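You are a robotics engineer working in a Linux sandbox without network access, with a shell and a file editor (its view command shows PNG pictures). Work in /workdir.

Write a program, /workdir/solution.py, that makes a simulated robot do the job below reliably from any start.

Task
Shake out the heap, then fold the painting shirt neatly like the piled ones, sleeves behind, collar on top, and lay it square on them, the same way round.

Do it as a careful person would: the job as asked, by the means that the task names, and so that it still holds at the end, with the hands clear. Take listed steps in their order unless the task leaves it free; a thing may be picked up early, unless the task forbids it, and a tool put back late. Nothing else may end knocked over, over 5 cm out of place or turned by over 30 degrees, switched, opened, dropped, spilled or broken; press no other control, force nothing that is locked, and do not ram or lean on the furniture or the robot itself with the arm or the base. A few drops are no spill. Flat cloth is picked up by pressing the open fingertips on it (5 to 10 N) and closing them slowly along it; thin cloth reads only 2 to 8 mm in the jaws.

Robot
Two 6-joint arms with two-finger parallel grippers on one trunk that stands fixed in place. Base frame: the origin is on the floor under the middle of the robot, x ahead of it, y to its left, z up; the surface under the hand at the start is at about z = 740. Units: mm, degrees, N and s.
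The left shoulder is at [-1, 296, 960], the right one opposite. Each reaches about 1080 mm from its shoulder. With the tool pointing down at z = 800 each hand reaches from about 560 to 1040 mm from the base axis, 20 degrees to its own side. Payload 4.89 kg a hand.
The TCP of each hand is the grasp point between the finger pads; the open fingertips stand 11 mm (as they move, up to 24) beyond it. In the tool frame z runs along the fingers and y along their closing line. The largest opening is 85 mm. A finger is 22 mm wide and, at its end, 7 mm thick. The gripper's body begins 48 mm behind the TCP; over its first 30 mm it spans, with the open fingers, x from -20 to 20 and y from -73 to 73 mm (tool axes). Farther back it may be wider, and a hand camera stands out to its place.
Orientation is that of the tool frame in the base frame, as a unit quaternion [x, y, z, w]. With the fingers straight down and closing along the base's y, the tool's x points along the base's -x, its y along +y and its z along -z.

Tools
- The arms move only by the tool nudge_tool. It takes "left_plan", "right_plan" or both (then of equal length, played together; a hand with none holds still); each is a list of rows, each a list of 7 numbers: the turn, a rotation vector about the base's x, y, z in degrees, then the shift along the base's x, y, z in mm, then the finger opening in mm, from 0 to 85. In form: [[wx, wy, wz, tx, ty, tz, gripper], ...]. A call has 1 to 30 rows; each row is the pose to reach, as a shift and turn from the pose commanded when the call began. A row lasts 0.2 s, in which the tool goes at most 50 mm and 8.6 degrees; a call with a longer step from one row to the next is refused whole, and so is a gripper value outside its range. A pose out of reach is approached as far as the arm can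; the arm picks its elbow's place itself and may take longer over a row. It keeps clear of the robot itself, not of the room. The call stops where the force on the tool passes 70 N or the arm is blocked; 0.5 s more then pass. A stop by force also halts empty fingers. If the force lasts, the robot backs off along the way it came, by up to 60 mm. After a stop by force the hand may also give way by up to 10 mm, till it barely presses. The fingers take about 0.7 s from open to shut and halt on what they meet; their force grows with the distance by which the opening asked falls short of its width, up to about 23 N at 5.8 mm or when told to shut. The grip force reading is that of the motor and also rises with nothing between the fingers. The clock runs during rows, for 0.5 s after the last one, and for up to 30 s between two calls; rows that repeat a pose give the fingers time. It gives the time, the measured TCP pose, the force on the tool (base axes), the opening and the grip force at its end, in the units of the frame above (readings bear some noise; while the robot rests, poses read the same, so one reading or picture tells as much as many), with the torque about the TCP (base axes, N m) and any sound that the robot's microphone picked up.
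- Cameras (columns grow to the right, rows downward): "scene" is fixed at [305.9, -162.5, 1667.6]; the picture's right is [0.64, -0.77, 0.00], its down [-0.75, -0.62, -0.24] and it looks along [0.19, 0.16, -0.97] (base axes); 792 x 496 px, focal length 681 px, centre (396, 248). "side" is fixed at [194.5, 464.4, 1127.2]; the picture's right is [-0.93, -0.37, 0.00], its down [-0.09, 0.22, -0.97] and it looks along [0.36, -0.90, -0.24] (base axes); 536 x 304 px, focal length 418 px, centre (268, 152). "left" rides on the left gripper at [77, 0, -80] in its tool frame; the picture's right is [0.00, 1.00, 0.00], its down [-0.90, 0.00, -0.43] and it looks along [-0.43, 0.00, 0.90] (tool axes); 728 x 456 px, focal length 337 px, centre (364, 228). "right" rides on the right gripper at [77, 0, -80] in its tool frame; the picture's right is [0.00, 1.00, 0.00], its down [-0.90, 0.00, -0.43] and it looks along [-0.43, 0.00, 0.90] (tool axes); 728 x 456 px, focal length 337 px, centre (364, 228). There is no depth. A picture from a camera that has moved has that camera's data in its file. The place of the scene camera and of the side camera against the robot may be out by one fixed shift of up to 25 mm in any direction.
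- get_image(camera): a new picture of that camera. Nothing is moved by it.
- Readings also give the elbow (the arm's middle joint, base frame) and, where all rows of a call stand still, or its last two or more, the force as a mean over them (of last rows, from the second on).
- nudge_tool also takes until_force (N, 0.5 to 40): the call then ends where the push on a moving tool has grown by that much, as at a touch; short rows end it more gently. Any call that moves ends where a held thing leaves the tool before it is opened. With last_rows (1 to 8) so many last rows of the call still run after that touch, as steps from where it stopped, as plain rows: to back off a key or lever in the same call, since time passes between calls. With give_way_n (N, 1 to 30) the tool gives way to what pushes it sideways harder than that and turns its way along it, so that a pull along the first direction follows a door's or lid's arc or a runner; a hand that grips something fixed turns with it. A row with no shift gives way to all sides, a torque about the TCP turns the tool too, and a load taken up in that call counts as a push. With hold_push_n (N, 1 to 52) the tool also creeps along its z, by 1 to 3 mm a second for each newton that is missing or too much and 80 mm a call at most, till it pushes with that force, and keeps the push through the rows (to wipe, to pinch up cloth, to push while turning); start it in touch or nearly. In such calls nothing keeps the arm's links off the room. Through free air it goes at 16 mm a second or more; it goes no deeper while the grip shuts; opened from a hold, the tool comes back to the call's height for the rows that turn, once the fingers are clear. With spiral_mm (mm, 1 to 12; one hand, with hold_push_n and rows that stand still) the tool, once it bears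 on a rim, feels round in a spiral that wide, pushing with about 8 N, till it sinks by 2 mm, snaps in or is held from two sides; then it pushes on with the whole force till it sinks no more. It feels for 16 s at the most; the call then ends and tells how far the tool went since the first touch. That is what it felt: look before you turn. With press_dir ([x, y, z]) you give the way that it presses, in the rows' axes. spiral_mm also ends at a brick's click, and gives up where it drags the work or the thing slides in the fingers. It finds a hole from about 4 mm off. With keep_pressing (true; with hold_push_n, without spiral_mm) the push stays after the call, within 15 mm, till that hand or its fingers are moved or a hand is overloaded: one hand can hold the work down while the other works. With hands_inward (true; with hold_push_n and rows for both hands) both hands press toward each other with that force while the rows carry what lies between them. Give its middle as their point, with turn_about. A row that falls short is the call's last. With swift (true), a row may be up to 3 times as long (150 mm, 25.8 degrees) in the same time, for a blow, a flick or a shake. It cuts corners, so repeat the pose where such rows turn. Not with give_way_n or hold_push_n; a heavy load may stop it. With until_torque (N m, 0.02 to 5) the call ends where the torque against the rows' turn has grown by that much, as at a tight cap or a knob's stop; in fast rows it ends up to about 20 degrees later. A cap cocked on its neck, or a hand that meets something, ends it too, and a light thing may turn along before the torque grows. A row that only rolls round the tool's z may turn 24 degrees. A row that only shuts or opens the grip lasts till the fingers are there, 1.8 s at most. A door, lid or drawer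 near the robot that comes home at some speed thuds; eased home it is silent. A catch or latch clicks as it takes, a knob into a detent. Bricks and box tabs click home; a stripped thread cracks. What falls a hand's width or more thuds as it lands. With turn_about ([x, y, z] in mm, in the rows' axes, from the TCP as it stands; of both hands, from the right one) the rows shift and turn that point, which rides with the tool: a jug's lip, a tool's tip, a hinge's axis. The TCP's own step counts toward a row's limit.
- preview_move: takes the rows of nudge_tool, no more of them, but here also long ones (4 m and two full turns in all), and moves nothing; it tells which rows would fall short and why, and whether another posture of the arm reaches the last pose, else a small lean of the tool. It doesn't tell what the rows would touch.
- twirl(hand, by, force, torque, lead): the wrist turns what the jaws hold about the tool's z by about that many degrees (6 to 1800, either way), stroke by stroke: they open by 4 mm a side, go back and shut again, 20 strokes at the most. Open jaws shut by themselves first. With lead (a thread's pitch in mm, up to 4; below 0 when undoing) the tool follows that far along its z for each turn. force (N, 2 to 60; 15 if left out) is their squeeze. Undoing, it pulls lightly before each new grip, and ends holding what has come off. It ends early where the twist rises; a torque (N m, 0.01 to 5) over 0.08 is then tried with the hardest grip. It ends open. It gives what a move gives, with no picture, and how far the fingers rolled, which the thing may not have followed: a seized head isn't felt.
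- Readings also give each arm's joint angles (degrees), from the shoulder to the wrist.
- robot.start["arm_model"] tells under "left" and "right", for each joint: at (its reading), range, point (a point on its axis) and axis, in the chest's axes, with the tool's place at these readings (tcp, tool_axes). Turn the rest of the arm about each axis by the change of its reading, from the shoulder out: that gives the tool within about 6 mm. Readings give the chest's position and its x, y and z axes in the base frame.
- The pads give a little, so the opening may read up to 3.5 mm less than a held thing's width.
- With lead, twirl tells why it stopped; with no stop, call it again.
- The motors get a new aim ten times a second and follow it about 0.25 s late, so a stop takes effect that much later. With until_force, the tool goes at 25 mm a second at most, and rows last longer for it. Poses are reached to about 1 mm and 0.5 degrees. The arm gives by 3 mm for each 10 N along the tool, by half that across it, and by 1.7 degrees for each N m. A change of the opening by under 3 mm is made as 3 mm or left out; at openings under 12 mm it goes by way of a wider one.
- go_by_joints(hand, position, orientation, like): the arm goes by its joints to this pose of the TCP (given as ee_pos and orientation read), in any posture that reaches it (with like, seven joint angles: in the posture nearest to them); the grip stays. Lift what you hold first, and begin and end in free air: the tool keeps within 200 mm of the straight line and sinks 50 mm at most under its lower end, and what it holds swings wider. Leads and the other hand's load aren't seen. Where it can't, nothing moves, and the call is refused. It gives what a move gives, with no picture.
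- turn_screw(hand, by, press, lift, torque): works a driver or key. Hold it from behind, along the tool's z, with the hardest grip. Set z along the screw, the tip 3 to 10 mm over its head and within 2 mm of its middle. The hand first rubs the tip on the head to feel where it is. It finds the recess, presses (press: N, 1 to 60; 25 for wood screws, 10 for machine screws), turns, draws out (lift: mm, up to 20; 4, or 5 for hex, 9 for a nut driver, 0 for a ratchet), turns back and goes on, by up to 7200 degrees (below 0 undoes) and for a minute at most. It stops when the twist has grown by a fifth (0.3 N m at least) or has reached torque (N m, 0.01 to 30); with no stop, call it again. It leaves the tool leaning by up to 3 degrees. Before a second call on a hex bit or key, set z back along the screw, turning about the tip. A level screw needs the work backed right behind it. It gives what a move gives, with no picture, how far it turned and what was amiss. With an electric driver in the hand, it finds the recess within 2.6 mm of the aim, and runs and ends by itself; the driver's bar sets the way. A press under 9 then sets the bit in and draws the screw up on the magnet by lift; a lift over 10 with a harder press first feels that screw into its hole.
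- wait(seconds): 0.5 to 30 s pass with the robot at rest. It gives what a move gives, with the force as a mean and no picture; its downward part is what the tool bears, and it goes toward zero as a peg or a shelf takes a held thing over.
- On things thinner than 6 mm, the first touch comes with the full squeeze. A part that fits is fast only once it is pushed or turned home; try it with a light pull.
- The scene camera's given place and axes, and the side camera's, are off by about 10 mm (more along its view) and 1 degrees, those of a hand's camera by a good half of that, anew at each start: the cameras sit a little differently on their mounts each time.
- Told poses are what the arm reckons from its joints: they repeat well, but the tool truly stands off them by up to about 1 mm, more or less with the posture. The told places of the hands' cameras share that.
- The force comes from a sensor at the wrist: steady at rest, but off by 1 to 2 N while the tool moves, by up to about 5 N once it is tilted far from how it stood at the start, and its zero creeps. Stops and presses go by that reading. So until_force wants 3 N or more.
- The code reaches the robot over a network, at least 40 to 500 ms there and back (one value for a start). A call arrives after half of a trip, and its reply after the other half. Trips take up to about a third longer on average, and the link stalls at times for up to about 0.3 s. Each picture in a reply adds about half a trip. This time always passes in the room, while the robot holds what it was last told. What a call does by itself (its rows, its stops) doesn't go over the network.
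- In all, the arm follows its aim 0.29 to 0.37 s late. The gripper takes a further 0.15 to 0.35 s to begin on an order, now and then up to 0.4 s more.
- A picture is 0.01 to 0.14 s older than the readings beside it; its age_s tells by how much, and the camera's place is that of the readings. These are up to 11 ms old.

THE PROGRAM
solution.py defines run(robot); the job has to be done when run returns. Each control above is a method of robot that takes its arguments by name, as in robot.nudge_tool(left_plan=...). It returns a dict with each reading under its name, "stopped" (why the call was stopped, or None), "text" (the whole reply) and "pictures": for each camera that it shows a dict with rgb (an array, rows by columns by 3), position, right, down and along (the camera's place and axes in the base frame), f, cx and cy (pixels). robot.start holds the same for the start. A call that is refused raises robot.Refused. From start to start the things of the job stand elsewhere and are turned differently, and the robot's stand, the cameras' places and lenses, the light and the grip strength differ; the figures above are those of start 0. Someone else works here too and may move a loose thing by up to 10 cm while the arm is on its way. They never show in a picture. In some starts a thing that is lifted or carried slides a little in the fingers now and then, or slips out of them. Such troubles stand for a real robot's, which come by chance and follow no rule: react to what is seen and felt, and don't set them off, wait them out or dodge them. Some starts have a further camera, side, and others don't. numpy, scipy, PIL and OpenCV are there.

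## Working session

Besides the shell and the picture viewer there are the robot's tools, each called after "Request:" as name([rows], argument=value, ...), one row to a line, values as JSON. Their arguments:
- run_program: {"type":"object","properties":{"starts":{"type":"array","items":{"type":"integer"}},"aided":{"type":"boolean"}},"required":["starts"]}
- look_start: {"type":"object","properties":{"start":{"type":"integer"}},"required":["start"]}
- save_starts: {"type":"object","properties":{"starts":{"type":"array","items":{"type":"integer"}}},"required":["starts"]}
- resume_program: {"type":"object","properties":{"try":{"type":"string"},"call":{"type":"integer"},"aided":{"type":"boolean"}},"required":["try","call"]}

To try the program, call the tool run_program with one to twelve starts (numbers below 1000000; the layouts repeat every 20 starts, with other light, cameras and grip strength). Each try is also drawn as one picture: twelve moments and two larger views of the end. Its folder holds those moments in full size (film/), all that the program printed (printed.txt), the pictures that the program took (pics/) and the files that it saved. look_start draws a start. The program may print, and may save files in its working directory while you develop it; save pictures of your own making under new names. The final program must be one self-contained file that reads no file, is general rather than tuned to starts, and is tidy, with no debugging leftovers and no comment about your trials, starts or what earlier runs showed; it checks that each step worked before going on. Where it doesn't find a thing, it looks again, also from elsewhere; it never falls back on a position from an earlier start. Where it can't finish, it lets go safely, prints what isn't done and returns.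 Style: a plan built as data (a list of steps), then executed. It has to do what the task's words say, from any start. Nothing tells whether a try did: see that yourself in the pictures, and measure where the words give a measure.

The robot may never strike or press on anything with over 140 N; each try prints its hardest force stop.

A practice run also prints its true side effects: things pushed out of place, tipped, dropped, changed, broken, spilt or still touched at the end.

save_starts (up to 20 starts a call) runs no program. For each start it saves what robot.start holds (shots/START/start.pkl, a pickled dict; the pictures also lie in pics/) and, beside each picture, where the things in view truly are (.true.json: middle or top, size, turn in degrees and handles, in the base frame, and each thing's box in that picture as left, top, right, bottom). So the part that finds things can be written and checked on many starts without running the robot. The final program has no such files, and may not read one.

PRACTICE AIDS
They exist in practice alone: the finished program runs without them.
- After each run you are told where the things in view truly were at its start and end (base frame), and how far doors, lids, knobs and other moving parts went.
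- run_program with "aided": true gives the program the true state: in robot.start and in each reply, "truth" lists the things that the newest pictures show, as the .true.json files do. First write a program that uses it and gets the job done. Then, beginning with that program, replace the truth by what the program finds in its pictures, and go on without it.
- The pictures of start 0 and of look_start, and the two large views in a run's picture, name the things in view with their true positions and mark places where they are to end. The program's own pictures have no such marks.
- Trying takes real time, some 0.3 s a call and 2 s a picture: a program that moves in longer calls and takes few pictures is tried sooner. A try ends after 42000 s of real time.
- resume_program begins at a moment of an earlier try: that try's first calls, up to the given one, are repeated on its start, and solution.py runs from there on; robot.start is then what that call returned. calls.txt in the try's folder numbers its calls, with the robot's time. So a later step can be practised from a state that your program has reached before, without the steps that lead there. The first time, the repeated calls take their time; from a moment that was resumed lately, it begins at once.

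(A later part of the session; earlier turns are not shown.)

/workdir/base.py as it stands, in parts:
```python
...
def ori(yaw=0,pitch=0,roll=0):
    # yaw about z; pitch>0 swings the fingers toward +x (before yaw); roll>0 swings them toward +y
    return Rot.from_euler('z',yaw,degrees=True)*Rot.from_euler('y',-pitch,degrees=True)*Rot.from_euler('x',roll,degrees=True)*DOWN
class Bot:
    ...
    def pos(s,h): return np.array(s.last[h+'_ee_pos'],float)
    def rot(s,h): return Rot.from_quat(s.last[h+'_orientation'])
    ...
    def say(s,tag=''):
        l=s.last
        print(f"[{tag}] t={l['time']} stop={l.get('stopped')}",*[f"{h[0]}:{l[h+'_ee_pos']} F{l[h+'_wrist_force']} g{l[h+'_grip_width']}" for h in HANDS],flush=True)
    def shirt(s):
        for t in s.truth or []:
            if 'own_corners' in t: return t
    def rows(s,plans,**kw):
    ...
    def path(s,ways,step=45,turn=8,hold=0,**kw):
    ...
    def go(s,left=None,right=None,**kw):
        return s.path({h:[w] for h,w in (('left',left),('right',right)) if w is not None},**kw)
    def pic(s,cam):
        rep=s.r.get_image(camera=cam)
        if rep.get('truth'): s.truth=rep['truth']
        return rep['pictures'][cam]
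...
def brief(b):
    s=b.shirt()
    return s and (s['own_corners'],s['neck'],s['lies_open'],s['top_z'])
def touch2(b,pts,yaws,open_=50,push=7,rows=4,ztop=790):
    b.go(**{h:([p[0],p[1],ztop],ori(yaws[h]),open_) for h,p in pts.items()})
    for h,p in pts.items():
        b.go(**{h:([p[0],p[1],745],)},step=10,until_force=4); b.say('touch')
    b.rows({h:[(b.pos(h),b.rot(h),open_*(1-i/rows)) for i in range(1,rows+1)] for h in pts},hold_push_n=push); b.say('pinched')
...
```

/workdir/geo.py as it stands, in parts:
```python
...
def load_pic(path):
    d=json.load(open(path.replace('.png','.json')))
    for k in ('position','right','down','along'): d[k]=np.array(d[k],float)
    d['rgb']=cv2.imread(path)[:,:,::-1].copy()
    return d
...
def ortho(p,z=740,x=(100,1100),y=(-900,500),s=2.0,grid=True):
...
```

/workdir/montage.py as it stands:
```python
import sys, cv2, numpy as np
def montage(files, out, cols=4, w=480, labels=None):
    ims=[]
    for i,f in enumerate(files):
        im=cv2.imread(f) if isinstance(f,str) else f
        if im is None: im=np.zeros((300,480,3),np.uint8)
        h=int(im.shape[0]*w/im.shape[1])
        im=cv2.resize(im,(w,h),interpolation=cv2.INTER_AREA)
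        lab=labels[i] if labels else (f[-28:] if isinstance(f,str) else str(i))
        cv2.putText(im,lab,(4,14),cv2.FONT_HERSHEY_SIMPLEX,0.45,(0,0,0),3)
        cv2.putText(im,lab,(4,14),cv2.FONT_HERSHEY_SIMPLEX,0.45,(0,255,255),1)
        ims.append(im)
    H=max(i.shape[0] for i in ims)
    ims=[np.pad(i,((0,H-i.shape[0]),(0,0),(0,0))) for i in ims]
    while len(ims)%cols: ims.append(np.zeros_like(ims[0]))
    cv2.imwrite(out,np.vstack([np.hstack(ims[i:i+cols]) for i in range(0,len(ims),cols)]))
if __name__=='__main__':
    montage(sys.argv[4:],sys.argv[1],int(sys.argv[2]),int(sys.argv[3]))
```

View /workdir/tmp/m.png

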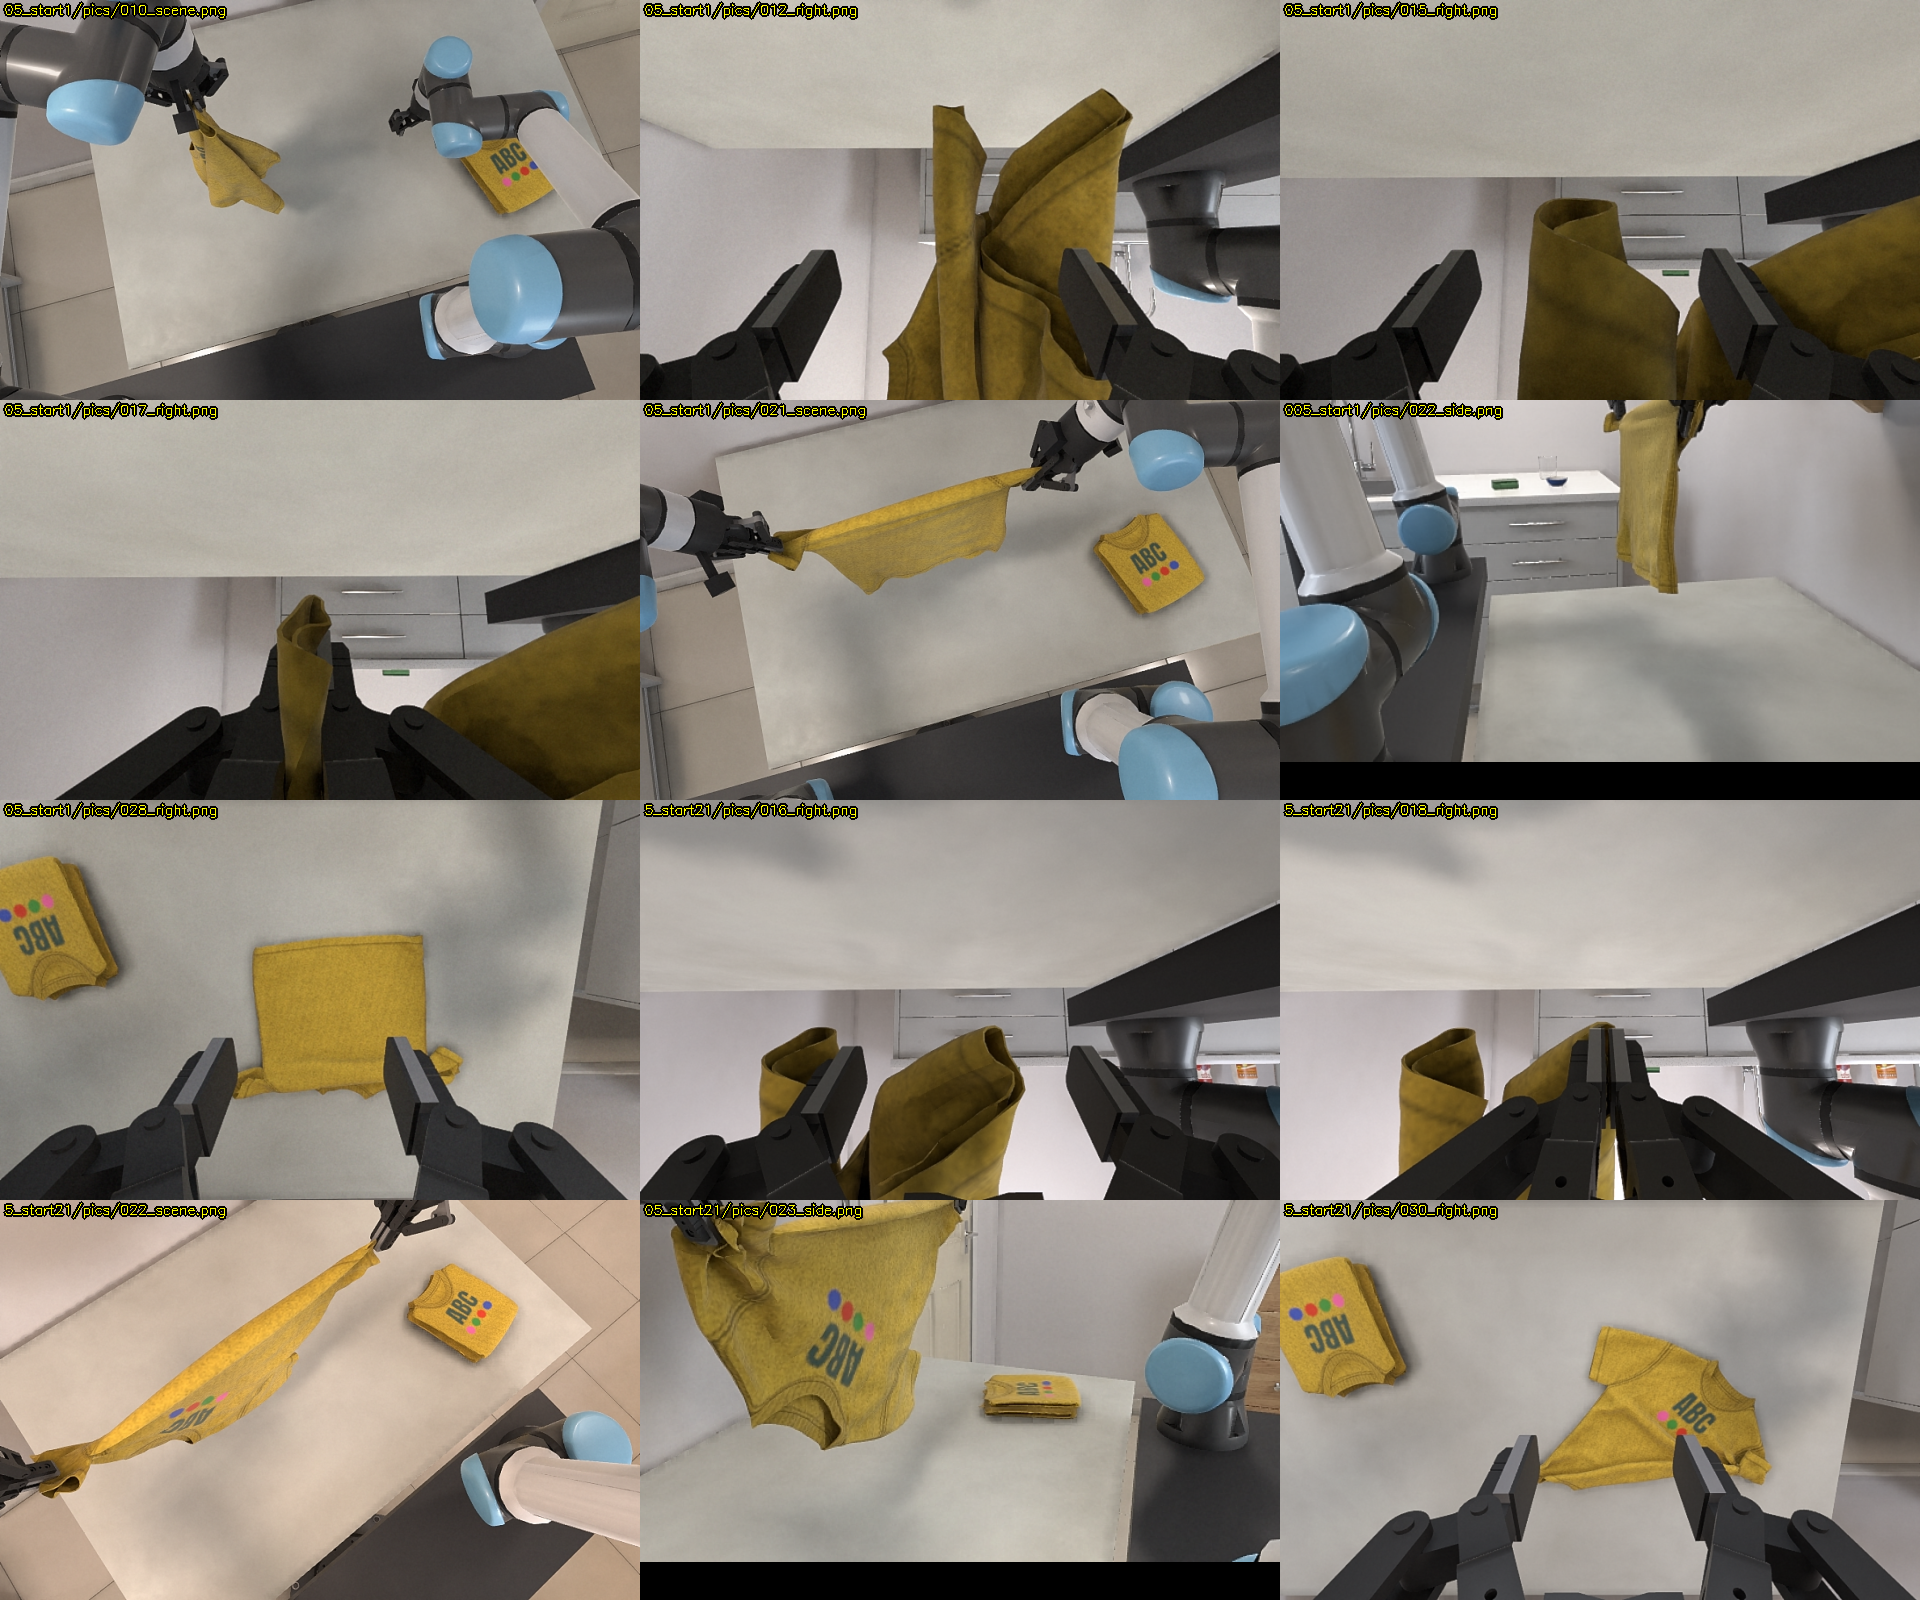

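View /workdir/tmp/m2.png

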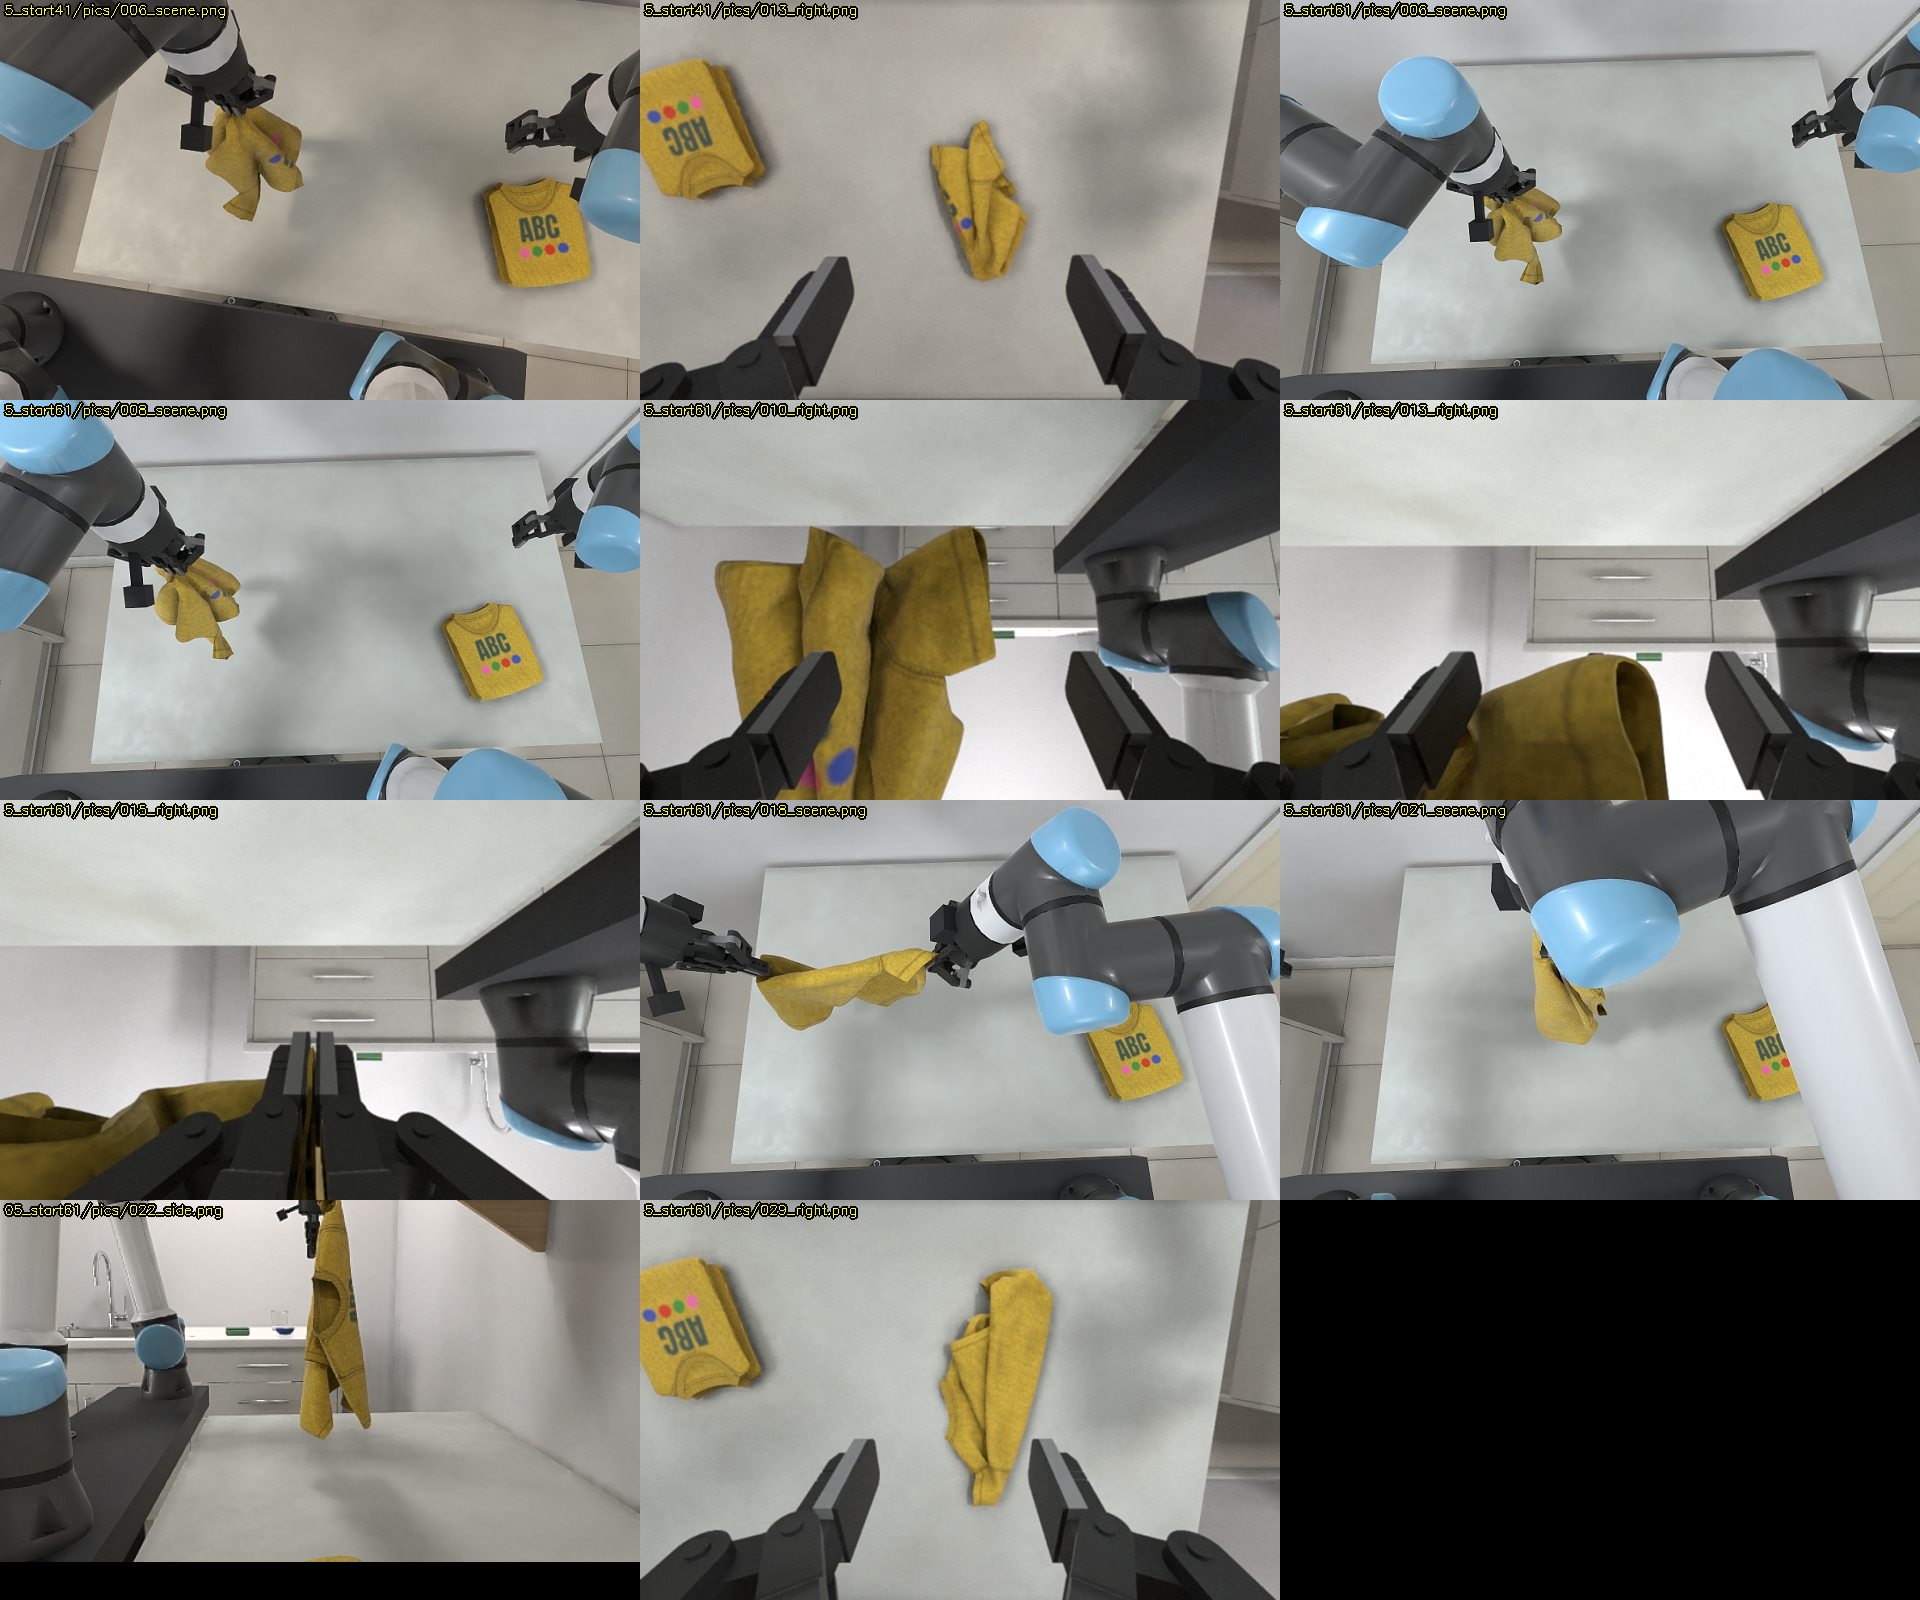

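```bash
cd /workdir; cat > exp.py <<'EOF'
def run(robot):
    b=Bot(robot); print('wall',time.strftime('%X'))
    b.pic('right')
    b.go(right=([400,-150,1150],ori(0,60))); b.pic('right')
    b.go(right=([400,-400,1150],ori(0,60))); b.pic('right')
    b.go(right=([450,-300,950],ori()))
    b.pic('scene'); oc=np.array(b.shirt()['own_corners'])
    L,R=oc[1]+[18,-18,0],oc[0]+[18,18,0]
    b.go(left=([L[0],L[1],900],ori()),right=([R[0],R[1],900],ori()))
    touch2(b,{'left':L,'right':R},{'left':0,'right':0},open_=30,rows=3)
    yl,yr=L[1]+5,R[1]-5
    b.go(left=([520,yl,1000],),right=([520,yr,1000],))
    b.go(left=([520,yl,1200],),right=([520,yr,1200],),hold=3); b.say('up'); b.pic('side'); b.pic('scene'); print(brief(b))
    b.path({'left':[([560,yl,1150],),([560,yl,1100],),([280,yl,780],)],'right':[([560,yr,1150],),([560,yr,1100],),([280,yr,780],)]}); b.say('laid')
    b.go(left=(None,None,40),right=(None,None,40))
    b.go(left=([280,yl+30,900],),right=([280,yr-30,900],))
    b.go(left=([450,400,1050],ori()),right=([500,-60,1200],ori(0,-25),85)); b.pic('right'); print(brief(b))
    b.go(right=([560,-60,1000],ori(0,-25),85)); b.pic('right')
EOF
cat base.py exp.py > solution.py
```

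```text
(no output)
```

Request:
resume_program(try="runs/005_start1", call=23, aided=true)

```text
start 1: the program ran to its end; ended at 86 s after 23 calls; force stops 0; side effects: none; picture: runs/006_start1/film.png
truly, at the start (base frame, mm): yellow painting shirt middle [417.0, -129.0, 772.0], its own corners (two of the hem, then the upper outer ends) [[496.0, -124.0, 741.0], [424.0, -133.0, 741.0], [368.0, -31.0, 741.0], [472.0, -206.0, 741.0]], the middle of its top edge [333.0, -107.0, 745.0], 20% lying open; folded painting shirt middle [409.0, -575.0, 771.0], turned -74.0 degrees; folded painting shirt middle [419.0, -563.0, 750.0], turned -77.0 degrees
truly, at the end (base frame, mm): yellow painting shirt middle [468.0, -61.0, 749.0], its own corners (two of the hem, then the upper outer ends) [[265.0, -225.0, 742.0], [255.0, 92.0, 742.0], [552.0, 111.0, 741.0], [576.0, -263.0, 741.0]], the middle of its top edge [528.0, -34.0, 741.0], 72% lying open
wall 16:09:42
[touch] t=59.3 stop=stopped in row 4 (left hand): the force on the tool changed by as much as was asked; the commanded pose now lies on the row's line, as far along as the tool got l:[434.6, 75.4, 766.2] F[-0.7, -0.1, 1.8] g30.0 r:[453.5, -193.7, 790.5] F[0.4, 0.3, 0.3] g29.6
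[touch] t=61.4 stop=stopped in row 4 (right hand): the force on the tool changed by as much as was asked; the commanded pose now lies on the row's line, as far along as the tool got l:[434.5, 75.5, 766.5] F[-0.4, -0.4, 0.7] g30.0 r:[454.3, -193.2, 765.8] F[0.0, -0.3, 3.0] g29.6
[pinched] t=68.8 stop=None l:[435.1, 74.9, 766.5] F[0.0, -1.5, 6.9] g2.8 r:[454.3, -192.9, 766.2] F[-0.5, 0.3, 5.9] g3.2
[up] t=73.2 stop=None l:[519.2, 81.4, 1199.7] F[-0.5, -1.6, -0.4] g2.8 r:[520.0, -197.5, 1199.8] F[0.5, 1.5, -0.7] g3.2
([[501.0, -207.0, 1173.0], [503.0, 92.0, 1169.0], [501.0, 105.0, 858.0], [491.0, -231.0, 848.0]], [540.0, -46.0, 788.0], 0.15, 1188.0)
[laid] t=77.4 stop=None l:[280.1, 80.8, 779.9] F[-0.3, -1.5, 0.0] g2.8 r:[279.8, -198.6, 780.3] F[-0.1, 1.1, 0.2] g3.2
([[265.0, -225.0, 742.0], [255.0, 92.0, 742.0], [552.0, 111.0, 741.0], [576.0, -263.0, 741.0]], [528.0, -34.0, 741.0], 0.72, 782.0)
```

```bash
cd /workdir; ls runs/006_start1/pics; python3 montage.py tmp/m.png 3 640 $(ls runs/006_start1/pics/*.png | grep -v /000_)
```

```text
031_right.json
031_right.png
032_right.json
032_right.png
034_right.json
034_right.png
037_right.json
037_right.png
039_scene.json
039_scene.png
049_side.json
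049_side.png
050_scene.json
050_scene.png
056_right.json
056_right.png
059_right.json
059_right.png
```

View /workdir/tmp/m.png

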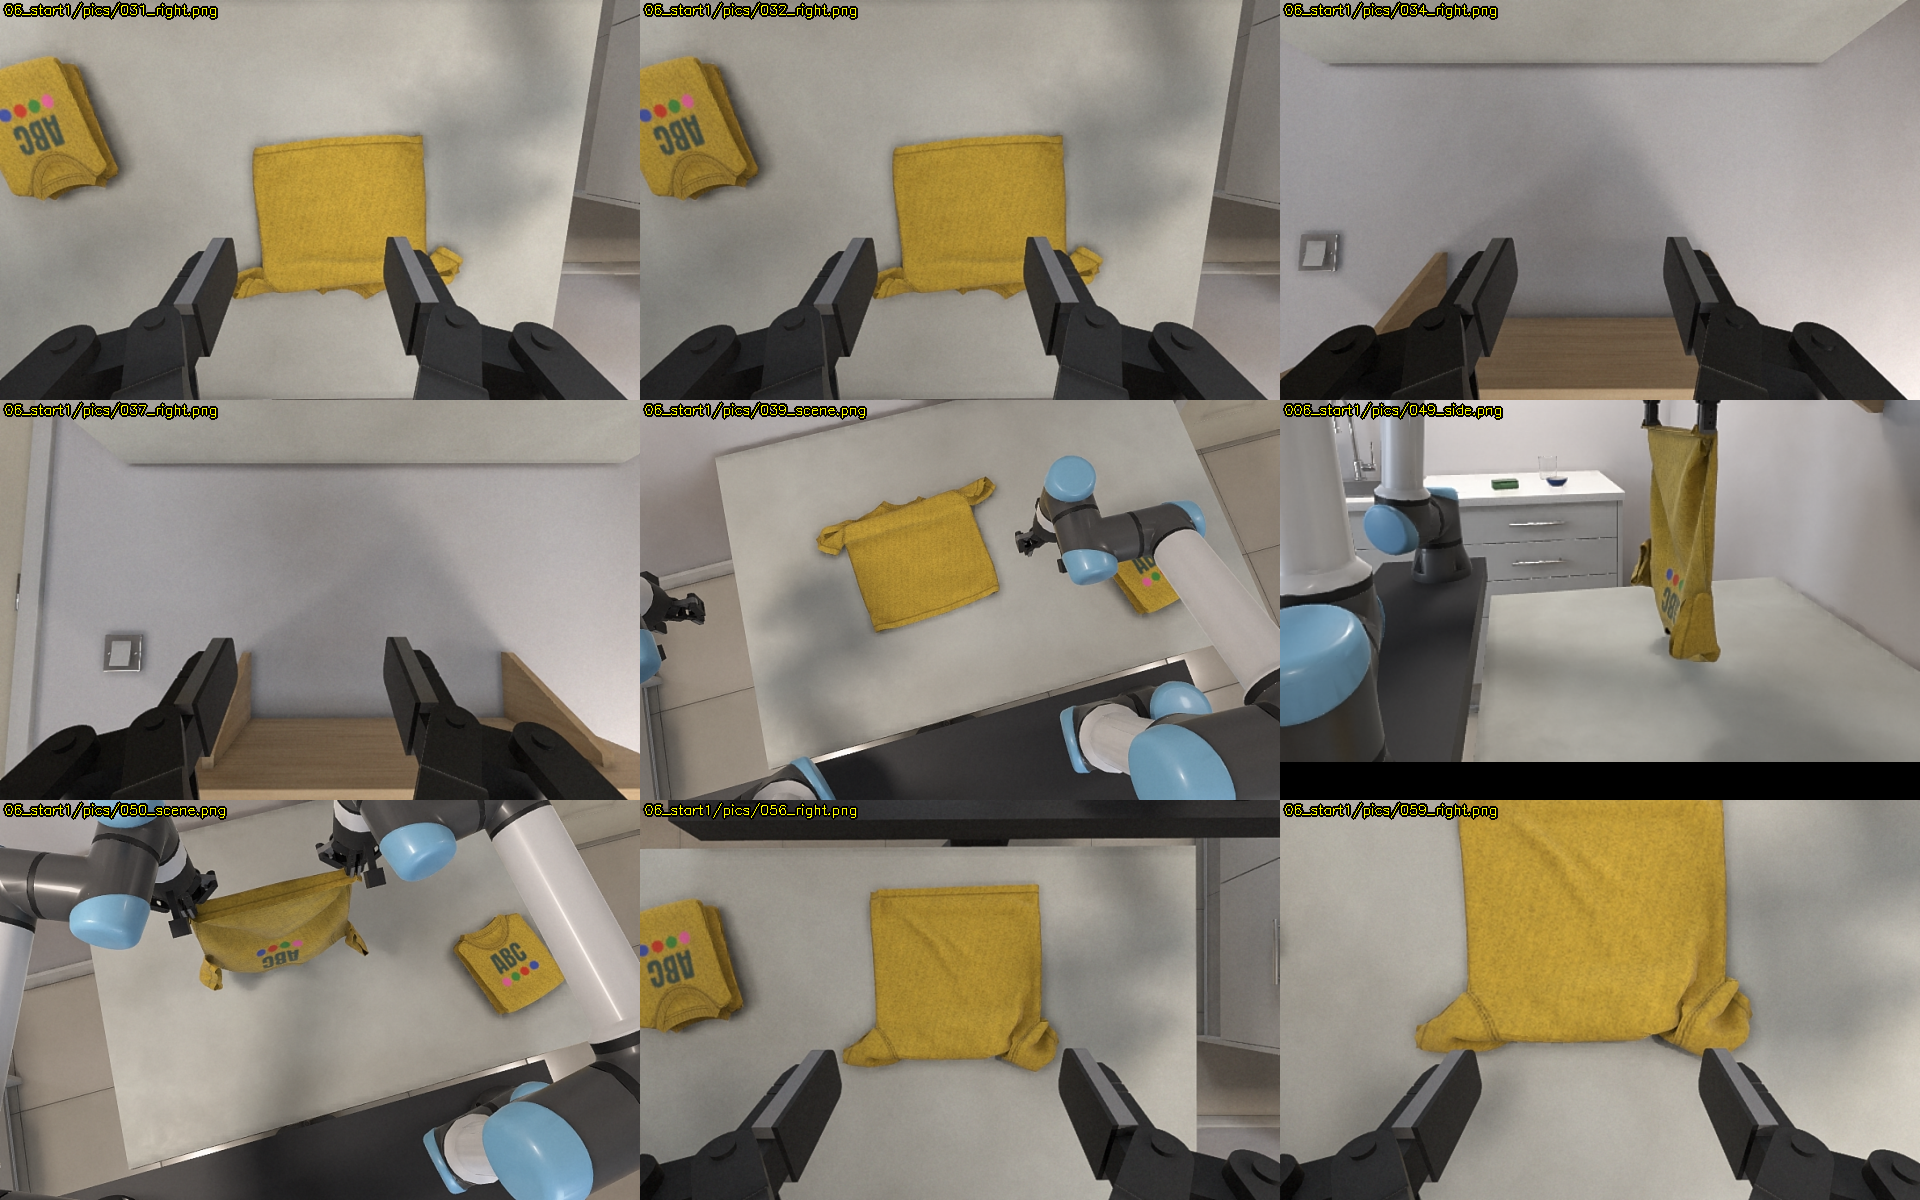

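```bash
cd /workdir; python3 -c "
from geo import *
a=load_pic('runs/006_start1/pics/034_right.png'); b=load_pic('runs/006_start1/pics/037_right.png')
k=728/640
def ray(p,u,v): 
    d=p['along']+((u*k-p['cx'])*p['right']+(v*k-p['cy'])*p['down'])/p['f']; return p['position'],d
o,d=ray(a,320,63); t=(740-o[2])/d[2]; W=o+t*d; print('table far edge',W)
for p,u,v in((a,320,318),(a,165,253),(b,250,252),(b,505,253),(b,320,318)):
    o,d=ray(p,u,v); print('on wall',o+d*(W[0]+12-o[0])/d[0])
o,d=ray(a,320,318); zs=(o+d*(W[0]+12-o[0])/d[0])[2]
o,d=ray(a,320,388); print('front',o+d*(zs-o[2])/d[2])
o,d=ray(b,210,365); print('bracket front',o+d*(zs-o[2])/d[2])
"
cat >> base.py <<'EOF'
def both(b,pts,yl,yr,**kw):
    return b.path({'left':[([x,yl,z],) for x,z in pts],'right':[([x,yr,z],) for x,z in pts]},**kw)
def shake(b,x,z,yl,yr):
    pts=[]
    for k in range(2): pts+=[(x+70,z+20),(x-70,z-20)]
    both(b,pts+[(x,z)],yl,yr,step=148,swift=True,hold=3)
def lay(b,yl,yr,Lh,x0=290,x1=760,open_=35):
    both(b,[(x0,740+Lh+20)],yl,yr)
    both(b,[(x0+60,740+Lh-25),(x0+160,740+Lh-115),(x1-30,795),(x1,772)],yl,yr)
    b.go(left=(None,None,open_),right=(None,None,open_))
    both(b,[(x1,860)],yl,yr)
def top(b,x=540,y=-60,z=1200,near=None):
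    b.go(left=([450,400,1050],ori(),85),right=([x,y,z],ori(0,-25),85)); p=b.pic('right'); print(brief(b),flush=True)
    return p
EOF
cat > exp.py <<'EOF'
def run(robot):
    b=Bot(robot); print('wall',time.strftime('%X'))
    b.pic('right'); oc=np.array(b.shirt()['own_corners'])
    L,R=oc[1]+[16,-12,0],oc[0]+[16,12,0]
    b.go(left=([L[0],L[1],900],ori(),30),right=([R[0],R[1],900],ori(),30))
    touch2(b,{'left':L,'right':R},{'left':0,'right':0},open_=30,rows=2,ztop=775)
    yl,yr=L[1]+3,R[1]-3
    both(b,[(500,1000),(450,1230)],yl,yr); shake(b,450,1230,yl,yr); b.say('up'); b.pic('side'); print(brief(b))
    lay(b,yl,yr,420)
    top(b,620)
    b.go(right=([520,-60,1000],ori(0,-25),85)); b.pic('right')
EOF
cat base.py exp.py > solution.py
```

```text
table far edge [ 970.72197188 -150.08949529  740.        ]
on wall [ 982.72197188 -148.42273894 1334.55759529]
on wall [ 982.72197188 -505.23534773 1190.10729427]
on wall [ 982.72197188 -505.85357679 1186.5251906 ]
on wall [ 982.72197188   81.42115396 1187.35761789]
on wall [ 982.72197188 -344.37704221 1333.80798452]
front [ 694.32704459 -148.92188837 1334.55759529]
bracket front [ 758.39403768 -510.46716365 1334.55759529]
```

Request:
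resume_program(try="runs/005_start1", call=23, aided=true)

```text
start 1: the program ran to its end; ended at 78 s after 17 calls; force stops 0; side effects: none; picture: runs/007_start1/film.png
truly, at the start (base frame, mm): yellow painting shirt middle [417.0, -129.0, 772.0], its own corners (two of the hem, then the upper outer ends) [[496.0, -124.0, 741.0], [424.0, -133.0, 741.0], [368.0, -31.0, 741.0], [472.0, -206.0, 741.0]], the middle of its top edge [333.0, -107.0, 745.0], 20% lying open; folded painting shirt middle [409.0, -575.0, 771.0], turned -74.0 degrees; folded painting shirt middle [419.0, -563.0, 750.0], turned -77.0 degrees
truly, at the end (base frame, mm): yellow painting shirt middle [594.0, -65.0, 744.0], its own corners (two of the hem, then the upper outer ends) [[741.0, -206.0, 763.0], [747.0, 96.0, 749.0], [482.0, 169.0, 746.0], [485.0, -303.0, 741.0]], the middle of its top edge [401.0, -65.0, 742.0], 89% lying open
wall 16:16:17
[touch] t=50.9 stop=stopped in row 2 (left hand): the force on the tool changed by as much as was asked; the commanded pose now lies on the row's line, as far along as the tool got l:[432.5, 82.2, 766.0] F[-0.7, -0.2, 2.6] g30.0 r:[452.1, -198.8, 775.6] F[-0.2, 0.5, 0.2] g29.6
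[touch] t=52.4 stop=stopped in row 3 (right hand): the force on the tool changed by as much as was asked; the commanded pose now lies on the row's line, as far along as the tool got l:[432.4, 82.3, 766.3] F[-0.3, -0.1, 0.7] g30.0 r:[452.2, -198.5, 765.8] F[0.1, -0.1, 2.4] g29.6
[pinched] t=59.4 stop=None l:[432.5, 81.4, 766.4] F[0.2, -0.6, 7.6] g5.2 r:[452.2, -198.5, 766.2] F[0.1, 2.3, 6.3] g5.2
[up] t=65.0 stop=None l:[450.5, 85.2, 1230.2] F[-0.9, -1.6, -0.5] g4.4 r:[449.8, -201.7, 1229.5] F[-0.3, 1.7, -0.6] g3.2
([[431.0, -204.0, 1204.0], [435.0, 86.0, 1205.0], [444.0, 106.0, 886.0], [441.0, -247.0, 884.0]], [497.0, -61.0, 819.0], 0.17, 1218.0)
([[741.0, -206.0, 763.0], [747.0, 96.0, 749.0], [482.0, 169.0, 746.0], [485.0, -303.0, 741.0]], [401.0, -65.0, 742.0], 0.89, 770.0)
```

```bash
cd /workdir; python3 montage.py tmp/m.png 2 728 $(ls runs/007_start1/pics/*.png | grep -v /000_ | tail -3)
```

```text
(no output)
```

View /workdir/tmp/m.png

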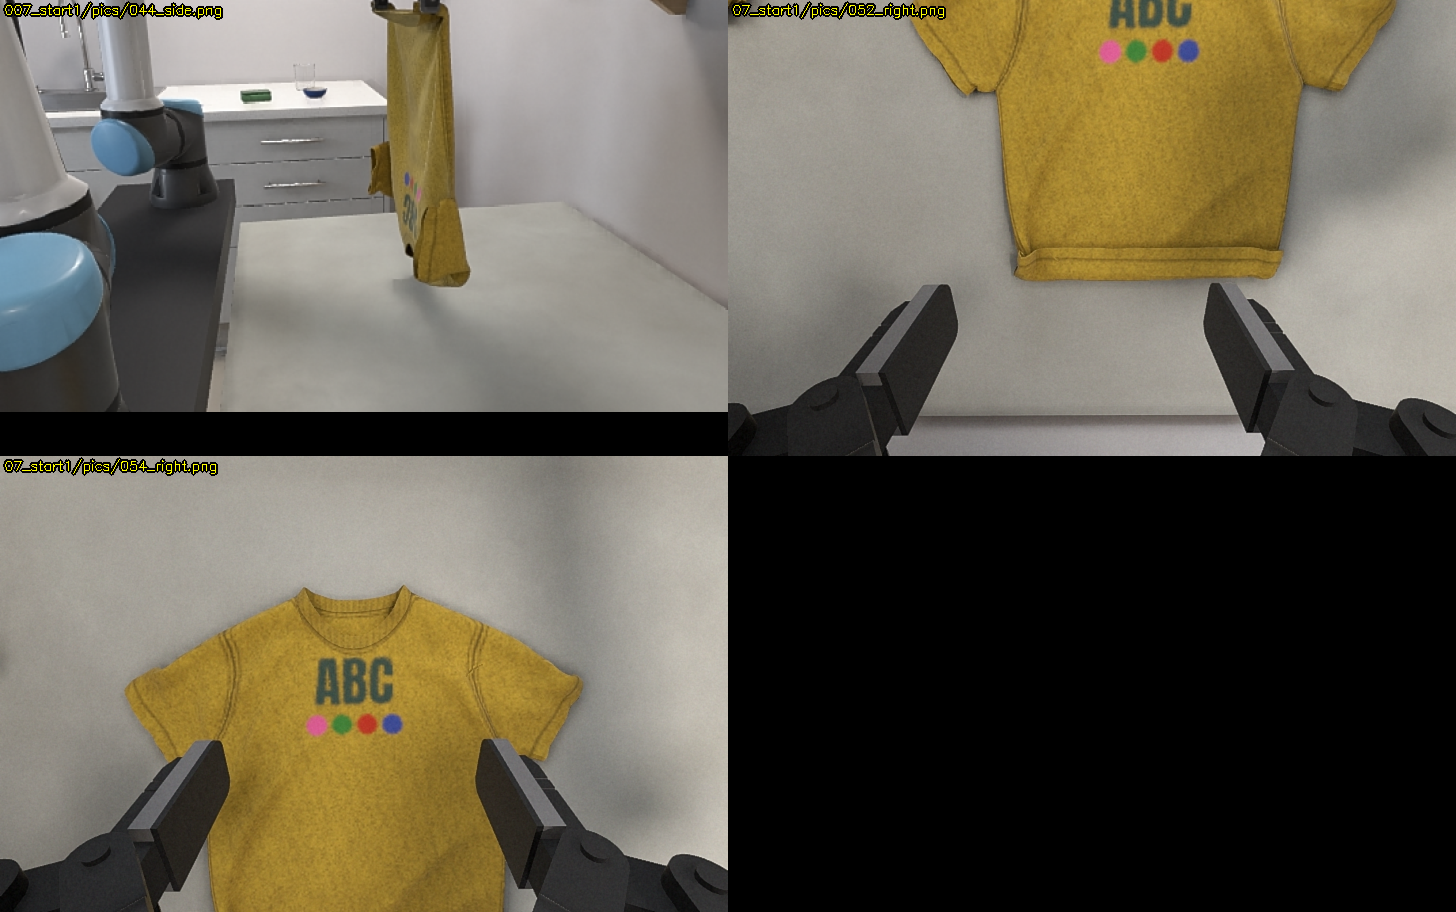

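```bash
cd /workdir; python3 -c "
from geo import *
a=ortho(load_pic('runs/007_start1/pics/054_right.png'),z=743,x=(350,850),y=(-350,200),s=0.7)
b=ortho(load_pic('runs/007_start1/pics/052_right.png'),z=743,x=(350,850),y=(-350,200),s=0.7)
c=ortho(load_pic('shots/18/pics/000_right.png'),z=782,x=(250,750),y=(-800,-500),s=0.7)
cv2.imwrite('tmp/m.png',np.hstack([a,b,c]))
"
```

```text
(no output)
```

View /workdir/tmp/m.png

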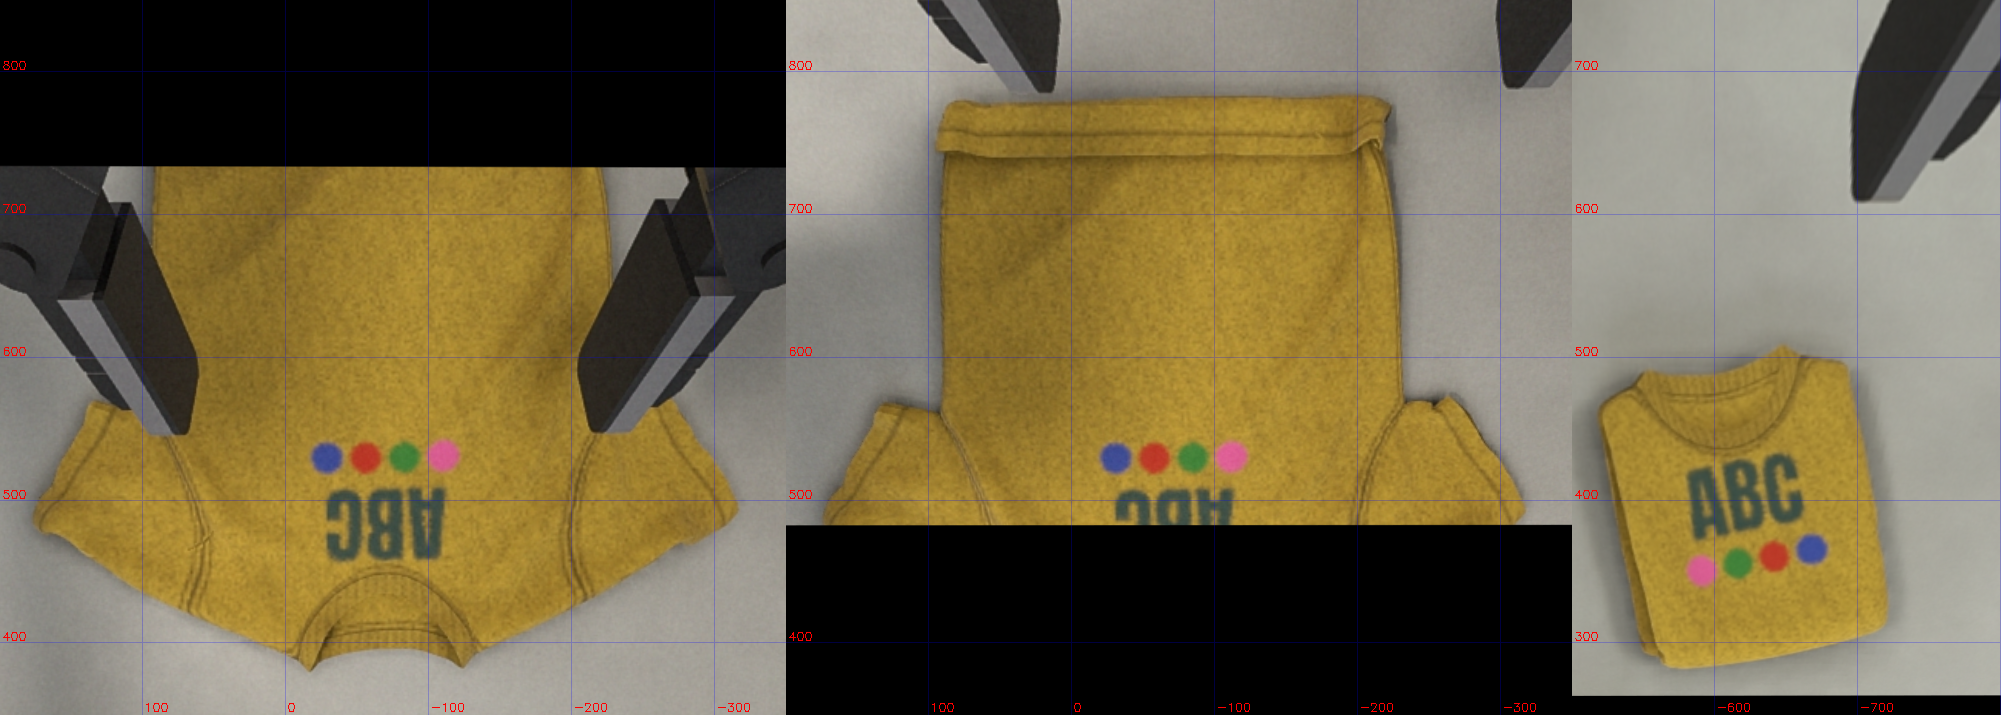

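```bash
cd /workdir; cat >> base.py <<'EOF'
TIP=24.0; TABLE=741.0
def tcp(tip,R): return np.asarray(tip,float)-R.apply([0,0,TIP])
def yaw_for(camdir):
    y=np.degrees(np.arctan2(-camdir[1],-camdir[0]))
    return y+360 if y<-135 else y
def unit(v): v=np.asarray(v,float); return v/np.linalg.norm(v)
def pinchn(b,spec,open_=30,push=7,z0=TABLE,rows=1,clear=60):
    # spec: hand -> (xy, R)
    def low(R): return 11*abs(R.apply([1,0,0])[2])
    b.path({h:[(tcp([p[0],p[1],z0+clear],R),R,open_),(tcp([p[0],p[1],z0+low(R)+5],R),R,open_)] for h,(p,R) in spec.items()})
    b.rows({h:[(b.pos(h),b.rot(h),open_)]*2+[(b.pos(h),b.rot(h),open_*(1-i/rows)) for i in range(1,rows+1)] for h in spec},hold_push_n=push,press_dir=[0,0,-1]); b.say('pinched')
def frame(b):
    s=b.shirt(); oc=np.array(s['own_corners'])[:,:2]; n=np.array(s['neck'])[:2]
    hm=oc[:2].mean(0); a=unit(hm-n); l=np.array([-a[1],a[0]])
    if l[1]<0: l=-l
    return oc,n,hm,a,l
def side_fold(b,n,a,l,s,grips,half=92,k=0.7,p0=0,p1=-45,open_=30,zend=14):
    # grips: hand -> xy
    out=l*s; yw=yaw_for(out)
    R0=ori(yw,p0)
    b.go(**{h:([p[0],p[1],900],R0,open_) for h,p in grips.items()})
    pinchn(b,{h:(p,R0) for h,p in grips.items()},open_)
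    plans={h:[] for h in grips}; N=14
    for h,p in grips.items():
        r=(p-n)@out-half; foot=p-r*out
        for i in range(1,N+1):
            t=i/N; th=np.pi*t
            q=foot+out*(r*np.cos(th)+11*t); z=TABLE+k*r*np.sin(th)+(zend+8)*min(1,t*2)
            R=ori(yw,p0+(p1-p0)*t)
            plans[h].append((tcp([q[0],q[1],z],R),R,0))
    b.rows(plans); b.say('folded')
    b.go(**{h:(None,None,open_) for h in grips})
    b.path({h:[(b.pos(h)-b.rot(h).apply([0,0,40]),),(b.pos(h)-b.rot(h).apply([0,0,40])+[0,0,80],)] for h in grips})
EOF
cat > exp.py <<'EOF'
def run(robot):
    b=Bot(robot); print('wall',time.strftime('%X'))
    b.pic('right'); oc=np.array(b.shirt()['own_corners'])
    L,R=oc[1]+[16,-16,0],oc[0]+[16,16,0]
    b.go(left=([L[0],L[1],900],ori(),30),right=([R[0],R[1],900],ori(),30))
    pinchn(b,{'left':(L,ori()),'right':(R,ori())})
    w=np.linalg.norm(L-R)/2+2; yl,yr=w-20,-w-20
    both(b,[(500,1000),(500,1230)],yl,yr); shake(b,480,1230,yl,yr); b.say('up'); print(brief(b))
    pts=[(740,1170,35),(680,1130,30),(580,1040,20),(320,800,15),(290,772,15)]
    b.path({'left':[([x,yl,z],ori(0,p)) for x,z,p in pts],'right':[([x,yr,z],ori(0,p)) for x,z,p in pts]}); b.say('laid')
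    b.go(left=(None,None,35),right=(None,None,35))
    both(b,[(270,860)],yl,yr)
    top(b,540,-20)
    oc,n,hm,a,l=frame(b)
    for s in (1,-1):
        tip=max(oc[2:],key=lambda p:s*p@l); hem=max(oc[:2],key=lambda p:s*p@l)
        g_s=tip+a*32-l*s*32; g_h=hem-a*20-l*s*12
        side_fold(b,n,a,l,s,{'right':g_s,'left':g_h} if s>0 else {'left':g_s,'right':g_h})
        top(b,520,-20,1120)
EOF
cat base.py exp.py > solution.py
```

```text
(no output)
```

Request:
resume_program(try="runs/005_start1", call=23, aided=true)

```text
start 1: the program ran to its end; ended at 114 s after 27 calls; force stops 0; side effects: none; picture: runs/008_start1/film.png
truly, at the start (base frame, mm): yellow painting shirt middle [417.0, -129.0, 772.0], its own corners (two of the hem, then the upper outer ends) [[496.0, -124.0, 741.0], [424.0, -133.0, 741.0], [368.0, -31.0, 741.0], [472.0, -206.0, 741.0]], the middle of its top edge [333.0, -107.0, 745.0], 20% lying open; folded painting shirt middle [409.0, -575.0, 771.0], turned -74.0 degrees; folded painting shirt middle [419.0, -563.0, 750.0], turned -77.0 degrees
truly, at the end (base frame, mm): yellow painting shirt middle [498.0, -18.0, 747.0], its own corners (two of the hem, then the upper outer ends) [[282.0, -90.0, 751.0], [292.0, 54.0, 751.0], [566.0, 107.0, 741.0], [567.0, -143.0, 741.0]], the middle of its top edge [693.0, -14.0, 742.0], 70% lying open
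wall 16:21:50
[pinched] t=55.9 stop=None l:[432.5, 77.7, 766.4] F[-1.5, 0.2, 8.1] g3.2 r:[452.6, -194.1, 766.4] F[-0.7, 0.2, 5.8] g2.8
[up] t=61.5 stop=None l:[480.0, 118.6, 1230.1] F[-0.7, -1.0, -0.3] g2.0 r:[479.9, -159.0, 1229.7] F[-0.1, 1.0, 0.2] g2.8
([[463.0, -162.0, 1197.0], [468.0, 127.0, 1198.0], [489.0, 129.0, 885.0], [471.0, -171.0, 874.0]], [523.0, -22.0, 812.0], 0.2, 1217.0)
[laid] t=66.3 stop=None l:[290.0, 119.5, 772.5] F[-0.1, -0.9, 0.7] g2.0 r:[290.5, -158.8, 772.0] F[0.3, 0.7, -0.2] g2.8
([[285.0, -167.0, 743.0], [286.0, 137.0, 742.0], [589.0, 130.0, 741.0], [583.0, -154.0, 741.0]], [706.0, -15.0, 742.0], 0.91, 766.0)
[pinched] t=85.6 stop=None l:[307.0, 125.4, 766.8] F[0.7, 0.4, 7.4] g2.8 r:[557.4, 98.5, 766.2] F[-1.3, 0.1, 7.1] g3.6
[folded] t=89.2 stop=None l:[306.0, 23.4, 777.1] F[1.9, 0.1, -0.2] g2.8 r:[556.2, 49.4, 776.3] F[-1.6, 0.3, 0.5] g3.6
([[285.0, -165.0, 742.0], [288.0, 58.0, 753.0], [566.0, 105.0, 741.0], [583.0, -154.0, 741.0]], [698.0, -8.0, 742.0], 0.8, 767.0)
[pinched] t=104.5 stop=None l:[551.1, -122.9, 766.4] F[-3.3, -0.6, 6.1] g2.8 r:[306.7, -154.5, 767.1] F[3.0, 0.7, 6.9] g3.6
[folded] t=108.1 stop=None l:[549.6, -85.6, 777.2] F[-5.3, 0.6, 0.8] g2.8 r:[303.7, -53.1, 777.5] F[3.7, -0.9, 2.8] g3.6
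([[282.0, -90.0, 751.0], [292.0, 54.0, 751.0], [566.0, 107.0, 741.0], [567.0, -143.0, 741.0]], [693.0, -14.0, 742.0], 0.7, 766.0)
```

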